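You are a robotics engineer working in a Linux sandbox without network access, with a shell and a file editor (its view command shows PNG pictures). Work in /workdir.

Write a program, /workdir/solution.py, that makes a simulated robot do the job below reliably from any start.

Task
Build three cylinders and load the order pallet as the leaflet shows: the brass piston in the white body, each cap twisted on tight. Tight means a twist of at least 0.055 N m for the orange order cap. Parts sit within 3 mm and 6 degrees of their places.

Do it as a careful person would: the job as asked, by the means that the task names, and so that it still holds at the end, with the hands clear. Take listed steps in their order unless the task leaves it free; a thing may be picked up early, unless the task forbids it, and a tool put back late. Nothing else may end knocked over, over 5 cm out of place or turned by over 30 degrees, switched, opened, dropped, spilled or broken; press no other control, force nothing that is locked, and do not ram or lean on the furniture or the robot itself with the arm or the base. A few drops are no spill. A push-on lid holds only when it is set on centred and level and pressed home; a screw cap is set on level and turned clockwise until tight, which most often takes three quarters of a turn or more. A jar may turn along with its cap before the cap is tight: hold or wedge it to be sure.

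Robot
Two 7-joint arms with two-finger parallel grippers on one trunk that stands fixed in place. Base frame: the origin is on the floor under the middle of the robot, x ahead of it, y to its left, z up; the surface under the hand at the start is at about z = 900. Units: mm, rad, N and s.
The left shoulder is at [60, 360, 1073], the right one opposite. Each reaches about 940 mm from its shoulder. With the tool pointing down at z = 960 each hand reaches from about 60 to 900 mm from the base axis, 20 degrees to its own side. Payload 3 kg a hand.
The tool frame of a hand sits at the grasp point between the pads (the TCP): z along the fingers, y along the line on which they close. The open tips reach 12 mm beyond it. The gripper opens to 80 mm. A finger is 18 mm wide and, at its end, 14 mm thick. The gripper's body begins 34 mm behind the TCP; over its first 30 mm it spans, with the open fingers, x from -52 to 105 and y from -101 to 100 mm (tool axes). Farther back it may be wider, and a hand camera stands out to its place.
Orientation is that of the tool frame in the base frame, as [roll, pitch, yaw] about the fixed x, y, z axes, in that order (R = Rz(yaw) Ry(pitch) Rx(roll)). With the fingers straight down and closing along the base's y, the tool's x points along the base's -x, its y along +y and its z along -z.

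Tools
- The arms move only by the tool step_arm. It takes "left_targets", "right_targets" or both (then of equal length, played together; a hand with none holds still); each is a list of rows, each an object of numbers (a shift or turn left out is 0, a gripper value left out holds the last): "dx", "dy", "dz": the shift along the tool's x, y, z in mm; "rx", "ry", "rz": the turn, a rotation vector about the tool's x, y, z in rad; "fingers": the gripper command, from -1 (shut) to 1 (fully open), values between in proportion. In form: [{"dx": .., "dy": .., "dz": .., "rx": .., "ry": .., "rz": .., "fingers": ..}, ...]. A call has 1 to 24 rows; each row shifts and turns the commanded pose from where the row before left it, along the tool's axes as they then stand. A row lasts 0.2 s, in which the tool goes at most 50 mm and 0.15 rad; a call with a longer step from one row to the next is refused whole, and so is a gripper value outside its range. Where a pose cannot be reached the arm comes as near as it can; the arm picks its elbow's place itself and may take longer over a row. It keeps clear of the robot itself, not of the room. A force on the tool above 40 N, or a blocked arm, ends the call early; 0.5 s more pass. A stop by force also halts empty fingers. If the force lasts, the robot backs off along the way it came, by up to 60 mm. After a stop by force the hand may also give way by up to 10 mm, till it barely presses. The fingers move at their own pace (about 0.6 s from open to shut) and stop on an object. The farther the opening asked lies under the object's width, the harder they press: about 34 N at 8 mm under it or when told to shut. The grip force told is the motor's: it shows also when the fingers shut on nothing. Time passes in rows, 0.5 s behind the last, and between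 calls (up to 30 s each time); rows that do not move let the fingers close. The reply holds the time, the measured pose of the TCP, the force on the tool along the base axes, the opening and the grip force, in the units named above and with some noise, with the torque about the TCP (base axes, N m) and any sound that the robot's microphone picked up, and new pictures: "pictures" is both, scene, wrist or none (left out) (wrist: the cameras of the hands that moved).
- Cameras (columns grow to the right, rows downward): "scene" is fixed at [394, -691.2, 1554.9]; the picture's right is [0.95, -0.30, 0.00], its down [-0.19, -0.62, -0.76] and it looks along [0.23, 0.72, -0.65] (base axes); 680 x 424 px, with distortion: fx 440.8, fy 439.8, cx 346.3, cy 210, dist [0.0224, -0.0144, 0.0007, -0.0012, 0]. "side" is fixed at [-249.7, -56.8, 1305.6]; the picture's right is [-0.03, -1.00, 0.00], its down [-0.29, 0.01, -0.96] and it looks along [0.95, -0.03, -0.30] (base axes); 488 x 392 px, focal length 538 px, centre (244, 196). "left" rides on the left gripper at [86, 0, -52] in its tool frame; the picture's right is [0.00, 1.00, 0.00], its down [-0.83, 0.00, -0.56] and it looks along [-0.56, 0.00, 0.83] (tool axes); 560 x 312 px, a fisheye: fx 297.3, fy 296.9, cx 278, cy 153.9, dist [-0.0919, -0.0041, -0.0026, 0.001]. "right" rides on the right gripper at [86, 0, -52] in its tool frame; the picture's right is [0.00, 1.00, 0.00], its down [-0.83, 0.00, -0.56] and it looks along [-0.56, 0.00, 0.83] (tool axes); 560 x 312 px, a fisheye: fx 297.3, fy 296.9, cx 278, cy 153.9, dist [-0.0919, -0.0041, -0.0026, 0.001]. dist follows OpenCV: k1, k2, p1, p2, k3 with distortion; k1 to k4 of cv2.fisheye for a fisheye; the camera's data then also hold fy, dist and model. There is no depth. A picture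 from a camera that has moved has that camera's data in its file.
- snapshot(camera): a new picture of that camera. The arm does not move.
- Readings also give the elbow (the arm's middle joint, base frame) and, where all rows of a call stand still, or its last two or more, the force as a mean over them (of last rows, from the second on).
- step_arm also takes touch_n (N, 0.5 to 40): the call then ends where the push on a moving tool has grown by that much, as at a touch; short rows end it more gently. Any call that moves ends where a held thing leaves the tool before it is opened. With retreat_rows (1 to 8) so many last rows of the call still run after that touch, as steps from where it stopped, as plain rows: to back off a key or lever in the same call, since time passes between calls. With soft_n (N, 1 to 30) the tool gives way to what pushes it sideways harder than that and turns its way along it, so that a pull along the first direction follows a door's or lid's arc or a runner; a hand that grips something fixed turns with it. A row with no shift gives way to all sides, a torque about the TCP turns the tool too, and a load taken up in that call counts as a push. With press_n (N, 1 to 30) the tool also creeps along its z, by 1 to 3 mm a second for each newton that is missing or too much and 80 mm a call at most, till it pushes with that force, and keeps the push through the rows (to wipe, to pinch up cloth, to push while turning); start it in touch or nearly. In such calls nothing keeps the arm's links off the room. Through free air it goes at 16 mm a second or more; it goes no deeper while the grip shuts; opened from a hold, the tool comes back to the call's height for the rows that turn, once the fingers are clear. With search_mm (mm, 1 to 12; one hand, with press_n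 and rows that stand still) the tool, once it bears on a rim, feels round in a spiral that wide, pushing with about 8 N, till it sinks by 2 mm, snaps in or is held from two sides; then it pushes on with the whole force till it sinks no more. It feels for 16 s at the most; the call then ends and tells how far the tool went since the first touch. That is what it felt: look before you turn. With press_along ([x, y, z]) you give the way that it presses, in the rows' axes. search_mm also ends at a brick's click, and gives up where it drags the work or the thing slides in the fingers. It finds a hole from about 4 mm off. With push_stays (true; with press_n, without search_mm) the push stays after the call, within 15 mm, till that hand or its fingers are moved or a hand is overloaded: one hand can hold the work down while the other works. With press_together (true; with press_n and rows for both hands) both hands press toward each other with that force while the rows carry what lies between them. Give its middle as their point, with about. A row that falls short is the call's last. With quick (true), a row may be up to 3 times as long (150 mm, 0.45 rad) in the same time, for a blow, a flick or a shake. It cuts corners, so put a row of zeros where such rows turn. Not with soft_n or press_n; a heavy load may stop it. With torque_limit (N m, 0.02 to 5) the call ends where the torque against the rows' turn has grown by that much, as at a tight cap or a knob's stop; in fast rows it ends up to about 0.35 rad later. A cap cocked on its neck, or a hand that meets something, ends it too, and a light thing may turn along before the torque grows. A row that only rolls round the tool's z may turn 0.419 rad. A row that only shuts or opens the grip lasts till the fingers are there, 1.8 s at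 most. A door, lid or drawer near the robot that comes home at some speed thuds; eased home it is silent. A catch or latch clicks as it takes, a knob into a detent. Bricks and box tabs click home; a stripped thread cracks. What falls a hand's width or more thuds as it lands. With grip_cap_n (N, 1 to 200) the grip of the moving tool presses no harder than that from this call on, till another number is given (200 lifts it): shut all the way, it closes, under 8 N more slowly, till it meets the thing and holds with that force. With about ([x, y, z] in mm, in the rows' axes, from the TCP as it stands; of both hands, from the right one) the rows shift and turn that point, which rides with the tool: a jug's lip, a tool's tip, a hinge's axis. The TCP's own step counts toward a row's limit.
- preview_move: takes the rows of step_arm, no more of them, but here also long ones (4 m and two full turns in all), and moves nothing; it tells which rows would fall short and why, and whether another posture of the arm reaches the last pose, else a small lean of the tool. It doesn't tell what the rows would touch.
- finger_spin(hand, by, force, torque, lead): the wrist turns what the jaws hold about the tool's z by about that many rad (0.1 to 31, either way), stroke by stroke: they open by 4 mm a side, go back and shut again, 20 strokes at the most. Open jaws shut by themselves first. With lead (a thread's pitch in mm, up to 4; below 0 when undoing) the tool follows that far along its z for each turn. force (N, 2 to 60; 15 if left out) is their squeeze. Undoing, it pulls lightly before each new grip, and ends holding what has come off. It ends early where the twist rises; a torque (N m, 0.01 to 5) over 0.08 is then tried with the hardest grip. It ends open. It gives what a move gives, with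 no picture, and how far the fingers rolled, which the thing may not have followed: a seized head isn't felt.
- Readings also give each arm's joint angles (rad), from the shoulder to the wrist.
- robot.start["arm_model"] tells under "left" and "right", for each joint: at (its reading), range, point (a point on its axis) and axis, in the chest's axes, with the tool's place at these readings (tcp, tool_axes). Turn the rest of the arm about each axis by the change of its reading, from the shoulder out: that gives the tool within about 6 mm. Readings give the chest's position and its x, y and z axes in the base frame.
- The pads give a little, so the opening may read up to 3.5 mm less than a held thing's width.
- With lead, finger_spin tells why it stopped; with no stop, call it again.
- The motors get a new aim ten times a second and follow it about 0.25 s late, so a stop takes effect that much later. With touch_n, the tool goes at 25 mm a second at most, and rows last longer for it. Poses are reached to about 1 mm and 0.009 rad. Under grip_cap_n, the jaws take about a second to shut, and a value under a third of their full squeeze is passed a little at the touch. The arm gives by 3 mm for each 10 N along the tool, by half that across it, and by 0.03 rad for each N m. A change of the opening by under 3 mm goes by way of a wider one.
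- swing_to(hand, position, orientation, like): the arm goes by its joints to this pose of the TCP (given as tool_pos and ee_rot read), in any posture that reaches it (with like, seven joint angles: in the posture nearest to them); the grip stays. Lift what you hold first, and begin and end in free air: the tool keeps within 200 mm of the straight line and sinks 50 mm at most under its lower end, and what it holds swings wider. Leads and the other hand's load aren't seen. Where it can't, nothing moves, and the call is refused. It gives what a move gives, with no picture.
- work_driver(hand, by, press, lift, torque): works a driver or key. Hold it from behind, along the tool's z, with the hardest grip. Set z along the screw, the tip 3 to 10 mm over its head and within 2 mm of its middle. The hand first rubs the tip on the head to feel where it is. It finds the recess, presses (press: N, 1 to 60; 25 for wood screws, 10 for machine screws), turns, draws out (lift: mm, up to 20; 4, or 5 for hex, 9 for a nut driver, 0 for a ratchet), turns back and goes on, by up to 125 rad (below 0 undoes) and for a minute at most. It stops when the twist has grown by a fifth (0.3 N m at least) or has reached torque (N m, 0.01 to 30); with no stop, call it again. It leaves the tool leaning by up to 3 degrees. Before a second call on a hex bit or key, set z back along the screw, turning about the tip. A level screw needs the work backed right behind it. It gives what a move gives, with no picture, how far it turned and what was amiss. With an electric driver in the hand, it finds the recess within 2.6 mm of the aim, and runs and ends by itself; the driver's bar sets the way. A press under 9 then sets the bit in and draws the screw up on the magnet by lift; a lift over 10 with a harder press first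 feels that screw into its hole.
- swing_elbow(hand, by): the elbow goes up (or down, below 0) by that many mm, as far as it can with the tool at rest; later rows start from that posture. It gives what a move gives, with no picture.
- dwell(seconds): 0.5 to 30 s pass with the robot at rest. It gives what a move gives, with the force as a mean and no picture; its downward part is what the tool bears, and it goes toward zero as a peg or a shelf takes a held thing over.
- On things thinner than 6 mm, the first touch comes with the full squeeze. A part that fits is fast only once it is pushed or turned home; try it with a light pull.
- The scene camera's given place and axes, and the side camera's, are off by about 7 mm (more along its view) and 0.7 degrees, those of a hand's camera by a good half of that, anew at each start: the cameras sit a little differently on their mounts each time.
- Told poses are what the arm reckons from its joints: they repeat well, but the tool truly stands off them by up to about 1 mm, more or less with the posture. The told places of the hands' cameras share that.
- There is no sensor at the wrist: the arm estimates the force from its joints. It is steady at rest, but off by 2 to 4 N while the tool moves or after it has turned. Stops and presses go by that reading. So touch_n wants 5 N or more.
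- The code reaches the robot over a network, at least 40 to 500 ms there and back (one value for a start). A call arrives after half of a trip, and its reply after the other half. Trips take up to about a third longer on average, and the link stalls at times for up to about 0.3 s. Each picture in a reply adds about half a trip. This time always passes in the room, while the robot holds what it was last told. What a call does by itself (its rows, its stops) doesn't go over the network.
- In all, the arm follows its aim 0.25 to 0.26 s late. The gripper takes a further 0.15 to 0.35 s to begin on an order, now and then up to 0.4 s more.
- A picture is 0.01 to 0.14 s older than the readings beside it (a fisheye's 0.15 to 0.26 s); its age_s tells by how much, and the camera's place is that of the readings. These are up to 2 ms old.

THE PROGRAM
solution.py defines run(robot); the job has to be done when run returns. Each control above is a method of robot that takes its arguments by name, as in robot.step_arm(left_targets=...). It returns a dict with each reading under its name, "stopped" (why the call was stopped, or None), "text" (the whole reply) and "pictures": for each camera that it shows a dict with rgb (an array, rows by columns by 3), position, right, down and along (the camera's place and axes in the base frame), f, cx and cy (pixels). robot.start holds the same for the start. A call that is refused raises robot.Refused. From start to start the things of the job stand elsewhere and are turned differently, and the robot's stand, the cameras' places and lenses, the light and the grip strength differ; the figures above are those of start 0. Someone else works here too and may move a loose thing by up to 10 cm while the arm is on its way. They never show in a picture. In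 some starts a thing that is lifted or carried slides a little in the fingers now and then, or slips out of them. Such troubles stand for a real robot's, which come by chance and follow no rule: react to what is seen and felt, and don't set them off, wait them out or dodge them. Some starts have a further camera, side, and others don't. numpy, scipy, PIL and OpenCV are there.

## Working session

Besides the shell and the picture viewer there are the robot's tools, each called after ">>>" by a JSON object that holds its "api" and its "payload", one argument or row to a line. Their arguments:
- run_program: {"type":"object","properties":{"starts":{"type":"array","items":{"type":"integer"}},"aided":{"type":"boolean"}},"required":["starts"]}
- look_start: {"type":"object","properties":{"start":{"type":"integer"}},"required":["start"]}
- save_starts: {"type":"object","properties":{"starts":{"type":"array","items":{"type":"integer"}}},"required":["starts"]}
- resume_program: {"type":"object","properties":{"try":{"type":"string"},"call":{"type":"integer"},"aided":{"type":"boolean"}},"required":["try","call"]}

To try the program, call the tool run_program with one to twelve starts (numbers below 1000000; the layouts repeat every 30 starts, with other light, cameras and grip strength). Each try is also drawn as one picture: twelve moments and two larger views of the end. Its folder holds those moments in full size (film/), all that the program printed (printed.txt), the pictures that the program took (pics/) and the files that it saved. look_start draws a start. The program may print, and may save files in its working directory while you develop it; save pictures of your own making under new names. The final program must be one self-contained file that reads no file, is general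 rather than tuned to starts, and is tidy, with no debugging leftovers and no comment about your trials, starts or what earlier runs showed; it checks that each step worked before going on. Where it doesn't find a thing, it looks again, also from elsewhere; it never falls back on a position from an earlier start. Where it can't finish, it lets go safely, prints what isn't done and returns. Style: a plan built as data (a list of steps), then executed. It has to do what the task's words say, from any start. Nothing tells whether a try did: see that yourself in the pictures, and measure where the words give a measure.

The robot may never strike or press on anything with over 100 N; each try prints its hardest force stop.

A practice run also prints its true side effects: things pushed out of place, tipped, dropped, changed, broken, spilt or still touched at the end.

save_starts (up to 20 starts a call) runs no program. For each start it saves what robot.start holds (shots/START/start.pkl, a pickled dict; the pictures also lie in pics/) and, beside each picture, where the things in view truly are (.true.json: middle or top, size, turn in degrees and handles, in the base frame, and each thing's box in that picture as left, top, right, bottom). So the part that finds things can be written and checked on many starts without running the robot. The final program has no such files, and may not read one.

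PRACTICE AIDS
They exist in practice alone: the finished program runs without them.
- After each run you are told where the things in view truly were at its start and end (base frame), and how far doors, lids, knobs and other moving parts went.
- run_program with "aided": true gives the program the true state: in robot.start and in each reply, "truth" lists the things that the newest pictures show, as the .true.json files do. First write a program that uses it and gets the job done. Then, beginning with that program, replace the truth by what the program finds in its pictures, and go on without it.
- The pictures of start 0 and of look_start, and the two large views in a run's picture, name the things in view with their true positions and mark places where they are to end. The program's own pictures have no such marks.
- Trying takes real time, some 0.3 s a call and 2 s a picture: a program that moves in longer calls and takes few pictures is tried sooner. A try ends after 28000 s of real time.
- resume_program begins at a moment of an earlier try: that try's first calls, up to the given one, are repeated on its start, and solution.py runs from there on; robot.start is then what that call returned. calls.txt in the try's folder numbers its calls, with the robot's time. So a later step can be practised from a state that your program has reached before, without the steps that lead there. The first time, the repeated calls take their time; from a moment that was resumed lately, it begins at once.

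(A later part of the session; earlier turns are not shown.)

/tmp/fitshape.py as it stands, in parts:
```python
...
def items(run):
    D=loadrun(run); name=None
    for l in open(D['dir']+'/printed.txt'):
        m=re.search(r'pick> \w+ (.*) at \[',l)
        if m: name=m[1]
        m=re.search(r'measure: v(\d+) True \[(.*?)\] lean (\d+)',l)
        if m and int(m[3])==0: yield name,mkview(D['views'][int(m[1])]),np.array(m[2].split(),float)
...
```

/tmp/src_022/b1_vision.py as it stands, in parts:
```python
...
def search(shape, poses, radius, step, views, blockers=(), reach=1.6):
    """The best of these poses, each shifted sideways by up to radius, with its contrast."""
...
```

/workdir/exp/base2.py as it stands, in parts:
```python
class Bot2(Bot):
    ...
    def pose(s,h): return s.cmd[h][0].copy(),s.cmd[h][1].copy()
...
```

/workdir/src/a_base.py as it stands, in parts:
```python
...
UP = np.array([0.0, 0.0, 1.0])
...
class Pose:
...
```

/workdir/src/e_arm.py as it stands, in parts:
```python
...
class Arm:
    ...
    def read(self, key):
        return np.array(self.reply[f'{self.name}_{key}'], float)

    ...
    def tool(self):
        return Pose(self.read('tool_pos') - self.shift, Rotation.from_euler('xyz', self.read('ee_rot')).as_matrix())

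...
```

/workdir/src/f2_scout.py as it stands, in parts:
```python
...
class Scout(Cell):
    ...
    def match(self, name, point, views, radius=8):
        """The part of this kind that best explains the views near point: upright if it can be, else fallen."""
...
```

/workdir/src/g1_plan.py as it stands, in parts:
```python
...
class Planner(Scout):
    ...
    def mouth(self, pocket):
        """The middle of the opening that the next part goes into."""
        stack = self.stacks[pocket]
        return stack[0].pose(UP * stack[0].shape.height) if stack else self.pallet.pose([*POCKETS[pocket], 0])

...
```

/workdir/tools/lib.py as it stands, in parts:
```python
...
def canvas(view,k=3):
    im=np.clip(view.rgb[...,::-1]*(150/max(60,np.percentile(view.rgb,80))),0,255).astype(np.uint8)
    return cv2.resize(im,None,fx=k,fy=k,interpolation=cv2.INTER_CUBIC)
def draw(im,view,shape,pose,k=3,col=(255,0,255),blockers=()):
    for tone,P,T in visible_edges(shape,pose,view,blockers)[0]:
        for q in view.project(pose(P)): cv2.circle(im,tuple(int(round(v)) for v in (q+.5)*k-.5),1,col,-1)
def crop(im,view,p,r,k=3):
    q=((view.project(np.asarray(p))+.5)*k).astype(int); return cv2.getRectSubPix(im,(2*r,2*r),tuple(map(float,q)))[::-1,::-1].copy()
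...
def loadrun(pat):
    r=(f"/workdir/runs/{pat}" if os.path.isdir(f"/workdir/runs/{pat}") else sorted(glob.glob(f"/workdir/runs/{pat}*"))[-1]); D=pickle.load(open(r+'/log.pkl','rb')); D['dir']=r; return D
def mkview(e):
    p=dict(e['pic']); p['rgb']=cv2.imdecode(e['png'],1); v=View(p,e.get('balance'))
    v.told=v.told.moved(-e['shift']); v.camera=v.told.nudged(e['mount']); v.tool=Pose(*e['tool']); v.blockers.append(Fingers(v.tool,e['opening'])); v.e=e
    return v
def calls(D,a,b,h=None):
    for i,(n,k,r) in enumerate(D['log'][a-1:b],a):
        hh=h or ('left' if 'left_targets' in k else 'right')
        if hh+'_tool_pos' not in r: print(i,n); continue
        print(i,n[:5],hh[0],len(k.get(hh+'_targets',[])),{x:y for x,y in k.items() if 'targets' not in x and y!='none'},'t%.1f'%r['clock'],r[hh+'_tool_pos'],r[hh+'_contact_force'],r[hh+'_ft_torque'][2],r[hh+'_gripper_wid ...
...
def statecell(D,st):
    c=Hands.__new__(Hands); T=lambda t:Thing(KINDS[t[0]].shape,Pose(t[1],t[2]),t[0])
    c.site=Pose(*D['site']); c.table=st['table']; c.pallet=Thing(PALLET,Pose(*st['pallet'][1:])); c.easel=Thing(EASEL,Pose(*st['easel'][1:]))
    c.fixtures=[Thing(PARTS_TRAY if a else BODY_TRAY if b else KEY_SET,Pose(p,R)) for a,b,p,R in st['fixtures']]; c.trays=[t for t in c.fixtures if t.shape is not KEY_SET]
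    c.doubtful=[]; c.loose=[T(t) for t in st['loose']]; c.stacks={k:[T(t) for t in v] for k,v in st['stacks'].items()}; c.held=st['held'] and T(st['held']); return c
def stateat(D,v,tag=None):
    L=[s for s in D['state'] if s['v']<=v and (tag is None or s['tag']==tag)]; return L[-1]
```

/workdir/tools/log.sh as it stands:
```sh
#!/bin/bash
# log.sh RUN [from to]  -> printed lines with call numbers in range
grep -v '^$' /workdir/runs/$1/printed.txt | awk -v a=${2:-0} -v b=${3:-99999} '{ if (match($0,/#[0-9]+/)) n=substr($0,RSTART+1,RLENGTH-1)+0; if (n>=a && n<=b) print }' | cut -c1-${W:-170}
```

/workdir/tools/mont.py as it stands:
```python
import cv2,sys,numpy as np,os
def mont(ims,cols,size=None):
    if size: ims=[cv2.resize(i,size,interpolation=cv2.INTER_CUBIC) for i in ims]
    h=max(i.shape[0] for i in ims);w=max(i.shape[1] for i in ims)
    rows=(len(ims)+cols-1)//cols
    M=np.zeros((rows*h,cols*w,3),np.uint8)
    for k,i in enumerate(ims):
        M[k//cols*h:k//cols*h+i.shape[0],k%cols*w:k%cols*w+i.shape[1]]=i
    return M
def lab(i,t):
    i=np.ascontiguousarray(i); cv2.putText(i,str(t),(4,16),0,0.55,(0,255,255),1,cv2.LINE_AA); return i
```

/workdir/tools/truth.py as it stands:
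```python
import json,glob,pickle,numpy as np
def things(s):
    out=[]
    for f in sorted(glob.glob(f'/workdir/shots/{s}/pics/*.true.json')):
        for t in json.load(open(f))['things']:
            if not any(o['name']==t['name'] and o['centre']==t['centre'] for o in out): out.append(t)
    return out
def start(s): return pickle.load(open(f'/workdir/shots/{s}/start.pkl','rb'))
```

View /workdir/runs/023_start2/film.png

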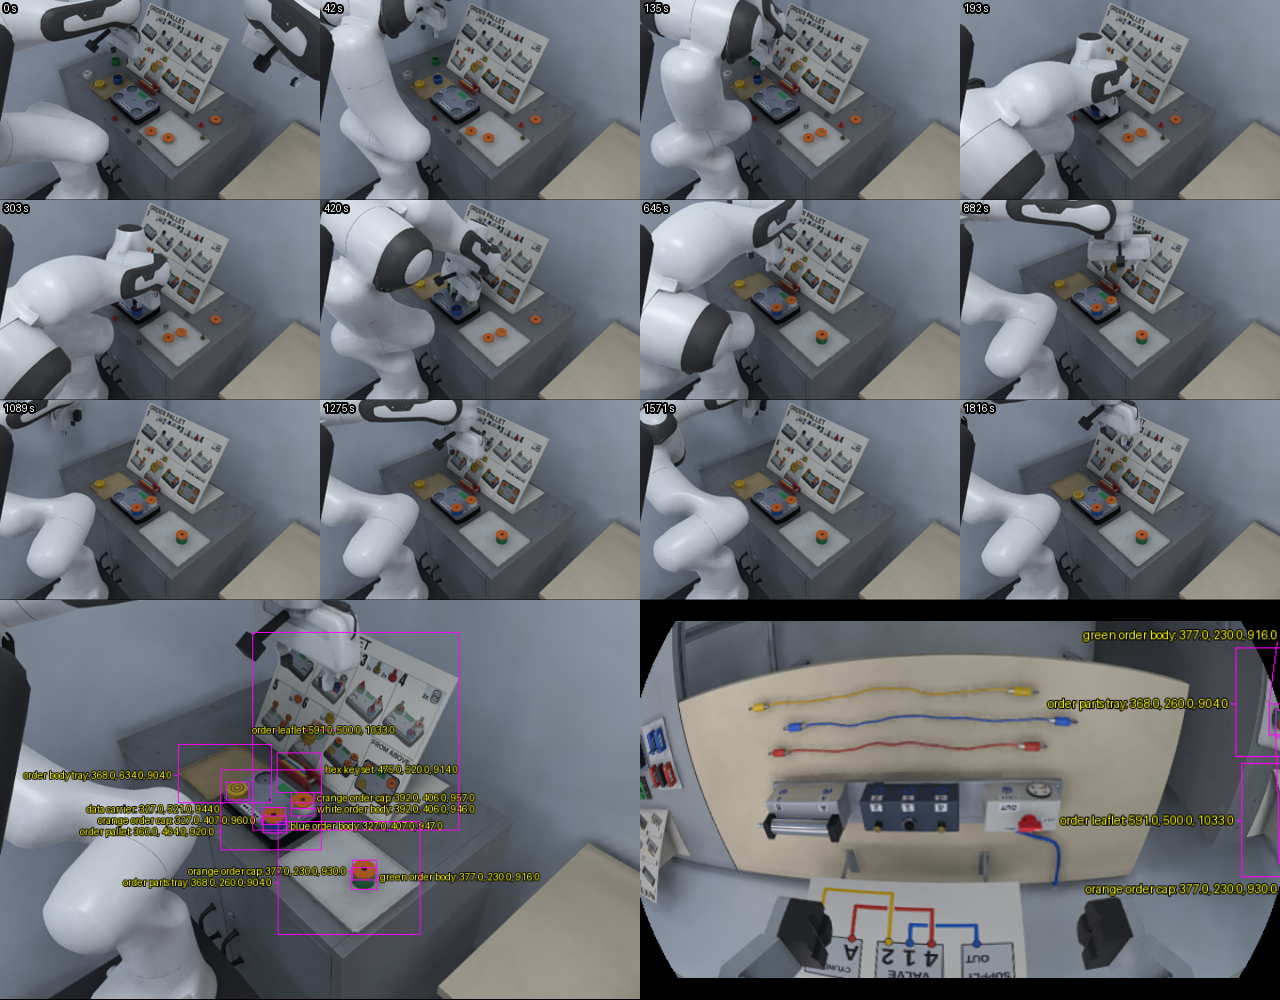

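```bash
cd /workdir; cat > /tmp/t.py <<'EOF'
exec(open('/workdir/tools/lib.py').read())
import re
for run in sorted(glob.glob('/workdir/runs/02[23]_*')):
    D=loadrun(os.path.basename(run)); L=[l for l in open(run+'/printed.txt').read().split('\n') if l]
    cur=None; out=[]
    for i,l in enumerate(L):
        m=re.search(r'pick> \w+ (.*) at',l)
        if m: cur=m.group(1)
        if cur!='cap': continue
        if 'feel_down' in l and 'feel_down' in L[i-1] and 'measure_mouth' in L[i-2] and ('gauge' in L[i-3] or 'measure_held' in L[i-3]):
            n=int(re.match(r'#(\d+)',l).group(1)); v=int(re.search(r'v(\d+)',L[i-2]).group(1))
            st=stateat(D,v,'mouth'); c=statecell(D,st); nm,k,r=D['log'][n-1]; h='left' if 'left_targets' in k else 'right'
            T=Pose(np.array(r[h+'_tool_pos'])-D['views'][v]['shift'],Rotation.from_euler('xyz',r[h+'_ee_rot']).as_matrix())
            foot=(T@c.held.pose).p; m=c.mouth(st['pocket'])
            nxt=[x for x in L[i+1:i+12] if 'feel_down' in x]
            out.append('#%d %s depth %.1f tips %.1f %s %s p%.1f | %s'%(n,st['pocket'],m[2]-foot[2],T([0,0,11.9])[2]-m[2],'STOP' if r['stopped'] else 'free',r[h+'_contact_force'],-T.R[2,0],L[i+1].split()[1]+' '+' '.join(x.split()[3] for x in nxt[:3])))
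    print(os.path.basename(run)); print('\n'.join(out))
EOF
python3 /tmp/t.py
```

```text
022_start10
#131 blue depth 1.4 tips 4.2 STOP [-0.5, 0.4, -0.2] p-0.0 | feel_down: -0.0 0.3 1.0
#134 blue depth 3.0 tips 1.7 free [-0.3, 1.6, 3.0] p-0.0 | place: 5.7 0.5
#168 white depth 1.6 tips 4.0 free [-0.1, 0.4, 2.9] p0.3 | place: 5.9 0.9
#216 green depth 1.3 tips 3.8 STOP [0.2, 0.6, -0.5] p-0.0 | feel_down: -0.2 0.2 0.2
#219 green depth 3.4 tips 0.9 free [-1.8, -0.3, 1.4] p-0.0 | place: 5.5 -0.1
022_start12
#170 blue depth 3.6 tips 1.6 free [-1.0, 1.0, 3.8] p-0.0 | place: 5.7 0.1
#203 white depth 3.3 tips 2.1 free [0.1, -0.3, 2.4] p-0.0 | place: 6.2 0.4
#236 green depth 3.9 tips 2.2 free [-0.9, -1.3, 4.3] p-0.0 | place: 5.7 0.4
022_start15
#172 blue depth 0.8 tips 4.1 STOP [-0.1, 0.9, 0.8] p-0.0 | feel_down: -0.3 -0.6 2.2
#175 blue depth 1.7 tips 2.9 free [-1.2, -0.5, 3.8] p-0.0 | place: 5.8 -0.5
#209 white depth 3.4 tips 3.4 free [-1.2, -0.4, 4.2] p-0.0 | place: 6.2 0.0
#256 green depth 1.3 tips 5.1 STOP [0.8, 0.2, 1.4] p-0.0 | feel_down: -0.3 0.2 1.5
#259 green depth 3.4 tips 2.2 STOP [0.1, -0.1, 1.3] p-0.0 | place: 5.8 0.2
022_start19
#184 blue depth 4.2 tips 0.9 free [-0.9, 1.3, 1.4] p-0.0 | place: 5.8 0.0
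#231 white depth 3.6 tips 2.0 free [-0.8, -2.3, 0.7] p-0.0 | place: 6.2 0.2
#266 green depth 3.8 tips 2.2 STOP [-0.5, 0.0, 1.0] p-0.0 | place: 6.0 -0.2
022_start2
#237 blue depth 3.9 tips 1.6 free [-0.8, 1.1, 3.5] p-0.0 | place: 5.4 -0.9
#270 white depth 1.7 tips 6.0 STOP [-0.7, 0.4, 2.6] p-0.2 | place: 8.9
022_start23
#166 blue depth 3.9 tips 1.7 free [-1.0, -1.5, 1.8] p-0.0 | place: 5.7 0.5
#201 white depth 3.7 tips 1.4 STOP [0.9, -2.4, -0.7] p-0.0 | place: 6.1 0.1
#235 green depth 2.0 tips 2.7 free [-0.6, -0.9, -0.2] p-0.2 | place: 5.8 -0.4
022_start26

022_start8
#147 blue depth 3.4 tips 1.6 free [-0.8, 0.3, 2.0] p-0.0 | place: 5.9 -0.1
#180 white depth 4.3 tips 1.8 free [2.8, 0.6, 2.5] p-0.0 | place: 6.1 -0.2
#213 green depth 3.3 tips 1.5 free [0.7, -0.5, 0.7] p0.0 | place: 5.6 0.1
023_start1
#285 blue depth 0.7 tips 4.5 STOP [-0.6, -1.5, -0.1] p-0.0 | feel_down: 5.9 5.9 0.3
#292 blue depth 3.6 tips 1.5 free [-0.4, -0.1, -0.8] p-0.0 | place: 5.9 5.9 -0.0
#349 white depth -0.2 tips 5.1 STOP [-2.4, -0.1, 2.1] p0.4 | feel_down: 6.2 6.0 0.1
#356 white depth 0.2 tips 4.7 STOP [-1.0, -0.3, 0.1] p0.4 | feel_down: 6.3 6.3 0.2
#377 white depth 2.9 tips 1.5 free [-1.2, -0.4, 1.3] p-0.0 | place: 6.3 6.4 -0.4
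#415 green depth 3.6 tips 2.4 free [0.6, -0.9, 3.8] p0.0 | place: 5.7 5.7 0.3
023_start2
#223 blue depth 3.9 tips 1.3 free [0.2, 1.4, 1.1] p-0.0 | place: 5.6 5.6 -0.0
#260 white depth 3.2 tips 1.5 free [0.4, -1.3, 3.7] p0.0 | place: 6.1 5.9 -0.0
#298 green depth 1.7 tips 2.9 STOP [-0.4, 1.1, -0.2] p-0.1 | stopped: -0.6 0.2
023_start26
#370 blue depth 3.8 tips 1.1 free [0.2, 0.0, 1.9] p-0.0 | place: 5.7 5.6 -0.7
#407 white depth 3.2 tips 2.5 free [0.3, -1.1, 3.4] p0.0 | place: 6.3 6.1 0.1
#444 green depth 4.2 tips 2.0 free [-0.5, 2.0, 4.0] p0.0 | place: 5.7 5.8 -0.7
023_start42
#361 blue depth 0.5 tips 5.0 STOP [-1.0, -0.2, 1.4] p-0.0 | feel_down: 6.1 6.1 0.4
#368 blue depth 2.7 tips 2.9 free [0.0, -1.8, 3.4] p-0.0 | place: 5.6 5.5 -0.2
#405 white depth 3.0 tips 2.2 free [-0.6, 0.5, 3.3] p0.0 | place: 6.3 6.2 -0.6
#442 green depth 3.7 tips 2.2 free [-0.4, -0.1, 3.4] p-0.0 | place: 5.5 5.6 -0.1
```

```bash
cd /workdir; cat > /tmp/t.py <<'EOF'
exec(open('/workdir/tools/lib.py').read())
D=loadrun('023_start2'); calls(D,295,324)
for i in (298,299,310,321,322):
    n,k,r=D['log'][i-1]; print(i,[l[:250] for l in r['text'].split('\n') if not l.startswith(('left','right','chest','clock'))], r['left_ft_torque'],r['left_ee_rot'])
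print([{a:round(b,1) for a,b in r.items() if a[0]=='d'} for r in D['log'][298][1]['left_targets']])
ims=[]
for v in (99,100,101,102,105,106):
    w=mkview(D['views'][v]); ims.append(canvas(w,1)[::-1,::-1]); print(v,D['views'][v]['call'],D['views'][v]['tag'])
cv2.imwrite('/tmp/a.png',np.vstack([np.hstack(ims[i:i+2]) for i in (0,2,4)]))
EOF
python3 /tmp/t.py
```

```text
295 snapshot
296 step_ l 6 {'pictures': 'wrist'} t578.4 [391.8, 521.8, 986.0] [0.1, 0.5, 0.3] -0.05 38.5 34.7 
297 step_ l 5 {'touch_n': 6} t580.0 [393.5, 521.8, 978.4] [-0.1, -1.0, -0.5] 0.0 38.5 35.1 
298 step_ l 7 {'touch_n': 6} t582.3 [393.0, 522.2, 974.9] [-0.4, 1.1, -0.2] 0.02 38.5 35.1 stopped in row 7 (
299 step_ l 4 {} t583.9 [360.3, 463.8, 979.2] [-1.2, -0.7, -0.4] 0.06 38.5 34.8 stopped in row 4 (
300 step_ l 9 {} t586.3 [377.5, 231.4, 943.6] [-2.0, 0.4, 0.6] 0.14 38.5 35.0 
301 step_ l 13 {'touch_n': 6} t589.8 [378.4, 232.3, 920.1] [0.4, 0.5, 3.0] 0.13 38.5 35.2 stopped in row 13 
302 step_ l 1 {} t591.0 [378.4, 232.3, 920.1] [0.4, 0.2, 2.4] 0.11 48.4 0.0 
303 step_ l 3 {'pictures': 'wrist'} t592.1 [378.4, 231.9, 970.1] [0.5, -0.6, -1.6] -0.25 48.4 0.0 
304 step_ l 9 {'pictures': 'wrist'} t594.7 [310.6, 463.9, 1139.5] [0.2, -0.3, -0.1] -0.19 79.4 0.2 
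305 step_ l 9 {'pictures': 'wrist'} t597.3 [377.2, 231.9, 996.4] [1.4, 0.1, -0.3] -0.08 73.5 0.0 
306 step_ l 3 {'pictures': 'wrist'} t598.6 [378.2, 231.7, 940.3] [1.3, 1.1, 0.4] 0.1 53.5 0.1 
307 step_ l 1 {} t599.5 [377.7, 232.6, 933.1] [0.9, 0.4, 0.3] 0.2 53.5 0.0 
308 step_ l 4 {'touch_n': 6} t600.9 [377.4, 231.9, 921.9] [1.3, 0.5, -0.5] -0.16 53.5 0.1 
309 step_ l 1 {} t602.7 [377.4, 231.9, 922.0] [1.1, 0.5, -0.4] -0.16 38.5 35.1 
310 step_ l 9 {} t605.4 [360.4, 463.9, 978.7] [0.4, 0.0, 0.1] -0.29 38.3 35.0 stopped in row 9 (
311 step_ l 9 {} t607.8 [376.5, 229.8, 944.7] [0.9, 0.2, 0.0] -0.31 38.3 35.0 
312 step_ l 13 {'touch_n': 6} t611.0 [377.7, 229.5, 921.8] [0.0, -0.7, -0.7] 0.15 38.3 34.9 
313 step_ l 1 {} t612.2 [377.7, 229.5, 921.9] [0.2, -0.6, -0.7] 0.15 48.4 0.1 
314 step_ l 3 {'pictures': 'wrist'} t613.3 [377.4, 230.2, 971.6] [1.2, -0.3, 0.8] -0.13 48.4 0.1 
315 step_ l 9 {'pictures': 'wrist'} t615.9 [312.6, 463.4, 1139.2] [0.7, -0.1, -0.5] 0.1 80.1 0.1 
316 step_ l 9 {'pictures': 'wrist'} t618.5 [377.6, 228.6, 997.2] [1.9, 0.8, -0.1] 0.08 73.9 0.1 
317 step_ l 3 {'pictures': 'wrist'} t619.8 [377.1, 229.3, 940.5] [-1.4, 0.6, 1.6] 0.03 53.9 0.0 
318 step_ l 1 {} t620.7 [377.7, 229.0, 932.5] [0.0, 0.3, 0.4] 0.0 53.9 0.0 
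319 step_ l 4 {'touch_n': 6} t622.0 [378.1, 229.1, 921.4] [-0.2, -0.7, 0.9] 0.1 53.9 0.1 
320 step_ l 1 {} t623.9 [378.1, 229.0, 921.4] [-0.3, -1.0, 0.9] 0.11 38.3 34.9 
321 step_ l 10 {} t626.5 [359.5, 464.2, 978.3] [-2.1, -1.8, 15.2] 0.07 38.3 34.3 
322 step_ l 1 {} t627.3 [359.5, 464.2, 978.3] [-1.8, -1.0, 14.7] 0.05 38.3 34.5 
323 step_ l 9 {} t629.7 [377.5, 230.5, 943.7] [-0.4, -1.4, -0.1] 0.08 38.3 35.5 
324 step_ l 13 {'touch_n': 6} t631.2 [378.1, 230.0, 941.5] [0.2, 0.6, 0.9] -0.05 38.3 35.2 stopped in row 4 (
298 ["stopped in row 7 (left hand): the force on the tool changed by as much as was asked; the commanded pose now lies on the row's line, as far along as the tool got"] [-0.12, -0.15, 0.02] [3.141, -0.094, 3.14]
299 ['stops so far: 1, the hardest at 40 N', 'stopped in row 4 (left hand): the force on the tool passed its limit at 40 N (the readings are from after the stop); the commanded pose is now the measured one'] [0.07, -0.06, 0.06] [3.141, -0.103, 3.14]
310 ['stops so far: 2, the hardest at 40 N', 'stopped in row 9 (left hand): the force on the tool passed its limit at 40 N (the readings are from after the stop); the commanded pose is now the measured one'] [-0.16, 0.04, -0.29] [3.141, -0.002, -3.14]
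321 ['stops so far: 2, the hardest at 40 N'] [0.05, -0.08, 0.07] [3.138, 0.0, -3.138]
322 ['stops so far: 2, the hardest at 40 N'] [0.07, -0.06, 0.05] [3.138, 0.002, -3.138]
[{'dx': 2.9, 'dy': 0.0, 'dz': -30.7}, {'dx': 16.3, 'dy': -28.9, 'dz': 1.5}, {'dx': 16.4, 'dy': -28.9, 'dz': 1.6}, {'dx': -3.3, 'dy': 0.0, 'dz': 33.4}]
99 295 ['gauge', 'g', 'place']
100 296 ['place', 'g', 'load']
101 303 ['let_go', 'put_down', 'g']
102 304 ['look_at', 'recheck_pallet', 'recover']
105 314 ['let_go', 'put_down', 'g']
106 315 ['look_at', 'recheck_pallet', 'recover']
```

View /tmp/a.png

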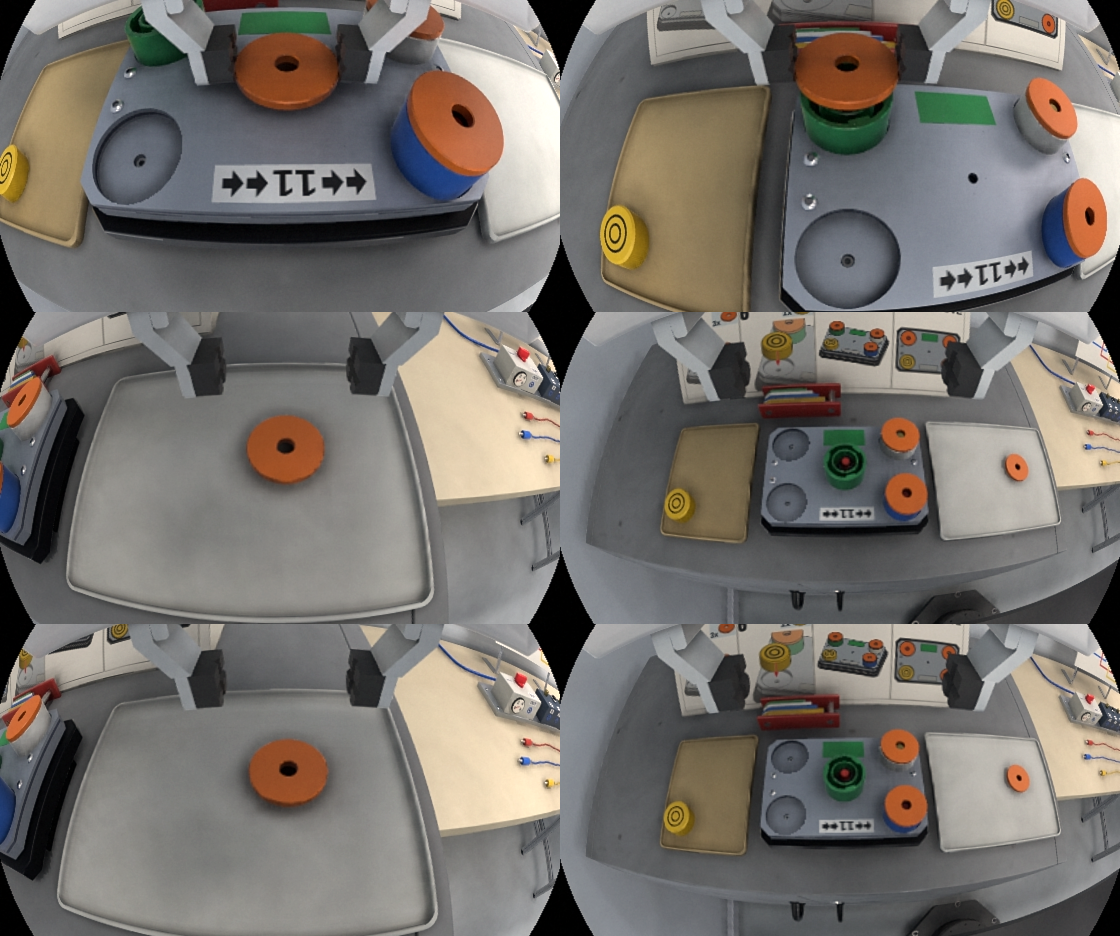

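```bash
cd /workdir; tools/log.sh 023_start42 | grep -n "white pocket" | head -2; tools/log.sh 023_start42 180 330 | cut -c1-140 | grep -v "measure: " | sed -n 1,95p
```

```text
177:setback, load the spring (white pocket): the spring has turned in the fingers
195:setback, load the spring (white pocket): the spring has turned in the fingers
#180   place: v70 T green [717, 23] y-109 t0 z[934, 959] | red [717, 24] y128 t0 z[937, 958]
#180   measure_mouth: v70 pallet [652.35   8.13] -45.74 sh1.00 body [-0.23  0.75] sh0.90 h-5 p0.00
#180   evidence: v70 red piston green 1.00
#180 t405 pick> right spring at [ 132.33 -277.3     0.  ] cost 0.0 h5 p-0.00 open 28
#184   feel_down: short 0.1 err [-0.22  0.14] F [0.1 0.1 0.8]
#185   pick: w14.0 held [ 0.22 -0.15 19.5 ] ax [ 0.   -0.03] sh0.00
#187   feel_down: short 5.8 err [-0.54 -0.52] F [-0.1 -0.3  1.7]
#188   feel_down: short 5.7 err [0.34 0.7 ] F [ 0.1 -0.4 -0.5]
#189   gauge: v73 aside 0.5 held [ 0.28 -0.6  19.2 ] ax [ 0.   -0.03] sh0.70 w14.0
#190   measure_mouth: v74 pallet [652.13   7.89] -45.55 sh1.00 body [-1.11  0.73] sh0.91 h4 p0.00
#191   feel_down: short 0.3 err [-0.38  0.44] F [1.  1.  1.2]
#192   feel_down: short 5.3 err [-0.1   0.48] F [ 0.  -0.4  0.3]
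#194   feel_down: short 6.0 err [-0.08 -0.38] F [0.6 0.4 1.9]
#195   feel_down: short 6.2 err [0.65 0.19] F [ 0.2 -0.2 -0.2]
#196   gauge: v75 aside 0.6 held [ 0.3  -0.02 19.4 ] ax [ 0.   -0.03] sh0.65 w14.0
#197   measure_mouth: v76 pallet [652.46   7.13] -45.54 sh1.00 body [-1.02  0.75] sh0.91 h5 p-0.00
#198   feel_down: short 0.1 err [-0.33  0.42] F [0.2 0.7 1.1]
#199   feel_down: short -0.1 err [0.04 0.24] F [ 0.  -0.1 -0.3]
#201   place: v77 T black [588, -10] y110 t0 z[942, 956] | blue [588, -10] y115 t0 z[934, 959] | red [588, -9] y-125 t0 z[937, 958]
#201   measure_mouth: v77 pallet [652.13   8.  ] -45.55 sh0.97 body [-0.99  0.47] sh0.93 h5 p-0.00
#201   evidence: v77 spring blue 1.00
#201 t454 pick> left spring at [ 135.13 -206.69    0.  ] cost 1.4 h25 p0.20 open 28
#206   feel_down: short -0.3 err [-0.74  0.05] F [ 0.  -0.5  0.1]
#207   pick: w14.0 held [ 2.23 -0.06 18.83] ax [-11.44  -0.09] sh0.00
#209   feel_down: short 5.9 err [-1.3   0.15] F [-0.9  0.3  2.2]
#210   feel_down: short 5.9 err [-1.26 -0.21] F [0.2 0.  0.5]
#211   gauge: v80 aside 5.2 held [-2.82  1.02 19.75] ax [-11.44  -0.09] sh0.52 w14.0
#212   measure_mouth: v81 pallet [652.19   6.61] -45.40 sh1.00 body [ 0.51 -0.73] sh0.88 h-5 p0.20
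#213   feel_down: short -0.3 err [-0.09  0.19] F [-0.3 -0.3  3.8]
#214   feel_down: short 8.0 err [-2.09  0.32] F [-0.8  0.8 -0.6]
#216   feel_down: short 5.8 err [-0.55 -0.31] F [-0.6  1.5  1.8]
#217   feel_down: short 5.9 err [-1.39  0.52] F [-0.2 -0.7 -0.6]
#218   gauge: v82 aside 6.2 held [ 3.2   0.01 18.43] ax [-11.44  -0.09] sh0.75 w14.0
#218   place raised the spring has turned in the fingers
setback, load the spring (white pocket): the spring has turned in the fingers
#220   feel_down: short 0.4 err [0.48 0.03] F [-0.8  1.9  2.5]
#222   put_down: [('spring', 0.78, 17, -213)]
#223 t510 pick> left spring at [  17.15 -213.74    3.9 ] cost 0.0 h-4 p-0.00 open 28
#227   feel_down: short -0.5 err [-0.24  0.19] F [0.6 0.5 1.5]
#228   pick: w14.0 held [ 0.24 -0.19 18.9 ] ax [0.   0.09] sh0.00
#230   feel_down: short 5.7 err [-0.08 -0.27] F [ 1.4 -0.8 -0.4]
#231   feel_down: short 5.7 err [ 0.23 -0.01] F [-0.3  1.2 -0.2]
#232   gauge: v87 aside 5.2 held [ 5.34  0.89 18.61] ax [-0.    0.09] sh0.68 w14.0
#233   measure_mouth: v88 pallet [652.34   7.02] -45.36 sh0.99 body [ 0.45 -0.68] sh0.88 h-4 p0.01
#234   feel_down: short -0.2 err [-0.14  0.39] F [-0.5  0.   1.9]
#235   feel_down: short 7.6 err [-0.44  0.22] F [-0.3 -1.6  0.5]
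#237   feel_down: short 6.1 err [0.2  0.04] F [1.5 1.4 1.6]
#238   feel_down: short 5.9 err [-0.75  0.68] F [0.2 1.  0.3]
#239   gauge: v89 aside 5.3 held [ 0.11 -0.04 18.5 ] ax [0.   0.09] sh0.75 w14.0
#239   place raised the spring has turned in the fingers
setback, load the spring (white pocket): the spring has turned in the fingers
#241   feel_down: short 0.7 err [ 0.4  -0.47] F [ 0.5  0.7 -0.3]
#243   put_down: [('spring', 0.98, 19, -217)]
#244 t554 pick> left spring at [  19.21 -217.16    3.9 ] cost 0.0 h-4 p-0.00 open 28
#248   feel_down: short -0.5 err [0.05 0.55] F [-0.2 -1.8  0.1]
#249   pick: w14.0 held [-0.04 -0.54 18.9 ] ax [0.17 0.09] sh0.00
#251   feel_down: short 6.0 err [0.67 0.51] F [-0.4 -0.1  1.4]
#252   feel_down: short 5.9 err [-0.38 -0.1 ] F [-0.8  1.1 -0.3]
#253   gauge: v94 aside 4.6 held [ 4.4   0.82 18.82] ax [0.17 0.09] sh0.57 w14.0
#254   measure_mouth: v95 pallet [651.9    7.08] -45.46 sh0.97 body [ 0.61 -0.58] sh0.92 h-4 p0.00
#255   feel_down: short 0.1 err [0.11 0.47] F [-0.8 -0.3  0.2]
#256   feel_down: short 7.7 err [-0.72  0.56] F [-0.8 -0.1  0.3]
#258   feel_down: short 6.0 err [-0.6 -0.1] F [-0.1 -0.6 -0.1]
#259   feel_down: short 5.9 err [0.36 0.31] F [ 0.3 -1.3  0.2]
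#260   gauge: v96 aside 4.5 held [-0.   -0.12 18.7 ] ax [0.17 0.09] sh0.55 w14.0
#260   place raised the spring has turned in the fingers
setback, load the spring (white pocket): the spring has turned in the fingers
#262   feel_down: short 0.3 err [ 0.42 -0.64] F [-0.2 -1.   0.8]
#264   put_down: [('spring', 0.99, 19, -216)]
#265 t599 pick> left spring at [  19.1  -216.35    3.9 ] cost 0.0 h-4 p-0.00 open 28
#269   feel_down: short 0.4 err [-0.29  0.19] F [0.7 0.1 0.6]
#270   pick: w14.0 held [ 0.29 -0.17 19.8 ] ax [0.   0.26] sh0.00
#272   feel_down: short 5.4 err [0.18 0.46] F [ 0.2 -0.2  0.2]
#273   feel_down: short 5.3 err [-0.29 -0.7 ] F [0.9 0.4 0.3]
#274   gauge: v101 aside 5.5 held [ 5.67  0.76 19.1 ] ax [0.   0.26] sh0.65 w14.0
#275   measure_mouth: v102 pallet [653.16   6.34] -45.38 sh1.00 body [ 0.88 -0.65] sh0.94 h-5 p0.00
#276   feel_down: short 0.4 err [-0.21  0.62] F [0.5 1.4 0.2]
#277   feel_down: short 7.9 err [-0.66 -0.11] F [-0.4 -0.7  0.3]
#279   feel_down: short 6.3 err [0.49 0.63] F [-0.7 -0.2  1.6]
#280   feel_down: short 6.2 err [ 0.83 -0.42] F [ 0.   0.1 -1.3]
#281   gauge: v103 aside 5.4 held [ 0.28  0.23 19.3 ] ax [0.   0.26] sh0.95 w14.0
#281   place raised the spring has turned in the fingers
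setback, load the spring (white pocket): the spring has turned in the fingers
#283   feel_down: short 0.3 err [-0.07 -0.  ] F [-1.2 -0.3  1.8]
#285   put_down: [('spring', 0.99, 19, -216)]
#286 t643 pick> left spring at [  19.76 -216.63    3.9 ] cost 0.0 h-4 p-0.00 open 28
#290   feel_down: short -0.1 err [-0.03  0.36] F [ 1.  -1.7 -1.2]
#291   pick: w14.0 held [ 0.   -0.38 19.3 ] ax [-0.29 -0.21] sh0.00
#293   feel_down: short 6.1 err [-0.22 -0.31] F [-0.7 -1.2  2.3]
#294   feel_down: short 6.0 err [-0.92  0.05] F [-0.2 -0.1 -1.3]
#295   gauge: v108 aside 5.1 held [ 4.99  0.63 19.26] ax [-0.29 -0.21] sh0.58 w14.0
#296   measure_mouth: v109 pallet [652.44   5.96] -45.39 sh0.97 body [ 0.99 -0.44] sh0.88 h-5 p0.00
#297   feel_down: short -0.1 err [0.15 0.29] F [ 0.9 -0.5  0.9]
#298   feel_down: short 8.3 err [-0.39  0.41] F [0.1 0.4 0.9]
#300   feel_down: short 6.1 err [-0.2  -0.37] F [-0.3  0.5  0.5]
```

```bash
cd /workdir; tools/log.sh 023_start26 | grep -B22 -A8 "setback" | cut -c1-160
```

```text
#268   measure: v106 0.64 [ 566.15 -142.93  904.2 ] lean 0  T black [566, -144] y80 t0 z[904, 918]
#270   feel_down: short -0.4 err [-0.24 -0.15] F [-0.3 -0.3 -0.4]
#271   pick: w13.9 held [ 0.25  0.14 19.  ] ax [ 0.11 -0.09] sh0.00
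#273   feel_down: short 6.0 err [-0.39 -0.36] F [-0.3  0.9  1. ]
#274   feel_down: short 6.3 err [-0.19  0.65] F [-0.6  0.3 -0.6]
#275   gauge: v107 aside 0.4 held [ 0.25 -0.16 19.3 ] ax [ 0.11 -0.09] sh0.85 w13.9
#276   measure_mouth: v108 pallet [686.76  51.17] -47.45 sh0.94 body [-0.71  0.57] sh0.93 h4 p-0.01
#277   feel_down: short -0.1 err [ 0.07 -0.19] F [ 0.9 -0.8  0. ]
#278   feel_down: short 5.0 err [-0.8  -0.41] F [-0.3  1.3  1.6]
#280   feel_down: short 5.7 err [-0.37  0.86] F [ 0.5 -0.2 -0.6]
#281   feel_down: short 6.0 err [0.47 0.16] F [-0.3  0.5  0.5]
#282   gauge: v109 aside 0.2 held [ 0.07 -0.08 19.3 ] ax [ 0.11 -0.09] sh0.80 w13.9
#283   measure_mouth: v110 pallet [687.26  50.63] -47.42 sh1.00 body [-0.65  0.6 ] sh0.93 h4 p-0.00
#284   feel_down: short -0.4 err [0.2  0.03] F [0.3 0.1 0.4]
#285   feel_down: short 0.6 err [-0.07  0.23] F [-0.1  0.2 -0.3]
#287   place: v111 T black [623, 37] y80 t0 z[942, 956] | blue [623, 36] y118 t0 z[934, 959] | red [623, 35] y-45 t0 z[937, 958]
#287   measure_mouth: v111 pallet [687.16  50.48] -47.44 sh0.94 body [-0.38  0.6 ] sh0.93 h4 p-0.00
#287   evidence: v111 spring blue 1.00
#287 t711 pick> right spring at [100.41 -51.14   0.  ] cost 0.5 h4 p-0.00 open 28
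#290   measure: v112 0.98 [724.46 -65.62 900.3 ] lean 0  T black [724, -67] y-107 t0 z[900, 914]
#291   measure: v113 0.50 [724.55 -65.68 900.3 ] lean 0  T 
#291   pick raised the spring is not where it was seen
setback, load the spring (white pocket): the spring is not where it was seen
#297   measure: v116 0.94 [737.37 -38.21 900.3 ] lean 0  T black [738, -40] y-107 t0 z[900, 914]
#297   verify: True [('spring', 0.94, 90, -23)]
#297   seek: [('spring', 0.94, 90, -23)]
#297 t740 pick> right spring at [ 247.74 -226.83    0.  ] cost 2.8 h94 p0.39 open 28
#299   measure: v117 0.99 [ 705.79 -293.62  900.3 ] lean 0  T black [706, -296] y-174 t0 z[900, 914]
#300   measure: v118 0.78 [ 705.37 -294.5   900.3 ] lean 0  T black [706, -296] y-174 t0 z[900, 914]
#302   feel_down: short 0.1 err [-0.06 -0.43] F [0.8 1.3 0.4]
#303   pick: w13.9 held [ 2.97  0.42 18.95] ax [-22.47  -0.08] sh0.00
#305   feel_down: short 6.1 err [-2.63  0.02] F [-1.4 -0.6  1.6]
#306   feel_down: short 6.1 err [-2.29 -0.29] F [ 0.4  0.5 -0.8]
#307   gauge: v119 aside 2.2 held [ 1.21 -0.48 19.8 ] ax [-22.47  -0.08] sh0.62 w13.9
#308   measure_mouth: v120 pallet [687.06  50.71] -48.47 sh0.93 body [-0.23  0.39] sh0.78 h18 p0.40
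#309   feel_down: short 0.0 err [0.22 0.66] F [-0.8  1.8  0.1]
#310   feel_down: short 8.7 err [-3.17  0.43] F [-0.4 -0.4  1.1]
#312   feel_down: short 5.9 err [-3.47  0.09] F [-0.4 -0.6  2. ]
#313   feel_down: short 6.0 err [-2.08  0.21] F [ 0.4  1.3 -2.3]
#314   gauge: v121 aside 0.3 held [ 1.52 -0.36 19.72] ax [-22.47  -0.08] sh0.57 w13.9
#315   measure_mouth: v122 pallet [685.89  51.96] -48.31 sh0.97 body [-0.55  0.18] sh0.79 h18 p0.39
#316   feel_down: short -0.0 err [-0.11 -0.04] F [-0.1  0.   1.9]
#317   feel_down: short 8.9 err [-3.69  0.19] F [0.  1.3 1.9]
#319   feel_down: short 15.7 err [-6.23 -0.22] F [-1.3 -0.9  0.5]
#320   feel_down: short 14.9 err [-4.94 -0.01] F [ 0.4 -0.4 -0.4]
#320   gauge raised the spring has slid in the fingers
#320   place raised the spring has slid in the fingers
setback, load the spring (white pocket): the spring has slid in the fingers
#325   measure_mouth: v124 pallet [686.52  48.93] -47.52 sh0.88 body [-0.33 -0.05] sh0.92 h-3 p-0.00
#325   evidence: v124 spring white 0.37
#326   measure_mouth: v125 pallet [687.58  50.34] -47.66 sh0.97 body [-0.21  0.05] sh0.94 h48 p-0.15
#326   evidence: v125 spring white 0.00
#327   measure_mouth: v126 pallet [685.99  51.52] -47.22 sh0.88 body [-0.28 -0.16] sh0.94 h-55 p-0.15
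#327   evidence: v126 spring white 0.43
#329   measure: v128 1.00 [686.53  50.63 941.3 ] lean 0  T black [686, 50] y119 t0 z[941, 955]
#329   verify: True [('spring', 1.0, -7, 3)]
```

```bash
cd /workdir; cat > tools/gv.py <<'EOF'
exec(open('/workdir/tools/lib.py').read())
name=sys.argv[1]; ims=[]
for run in sys.argv[2:]:
    D=loadrun(run)
    for st in D['state']:
        if st['tag']!='gauge' or not st['held'] or name not in st['held'][0]: continue
        c=statecell(D,st); v=mkview(D['views'][st['v']]); im=canvas(v,3); P=v.tool@c.held.pose
        draw(im,v,c.held.shape,P,3); t=crop(im,v,P(UP*7),100,3)
        cv2.putText(t,'%s v%d %.1f %.1f'%(run[9:],st['v'],*c.held.pose.p[:2]),(2,195),0,.5,(0,255,255),1); ims.append(t)
ims=ims[:42]
while len(ims)%7: ims.append(ims[0]*0)
cv2.imwrite('/tmp/a.png',np.vstack([np.hstack(ims[i:i+7]) for i in range(0,len(ims),7)]))
EOF
python3 tools/gv.py spring 023_start42 023_start26 023_start1 023_start2
```

```text
(no output)
```

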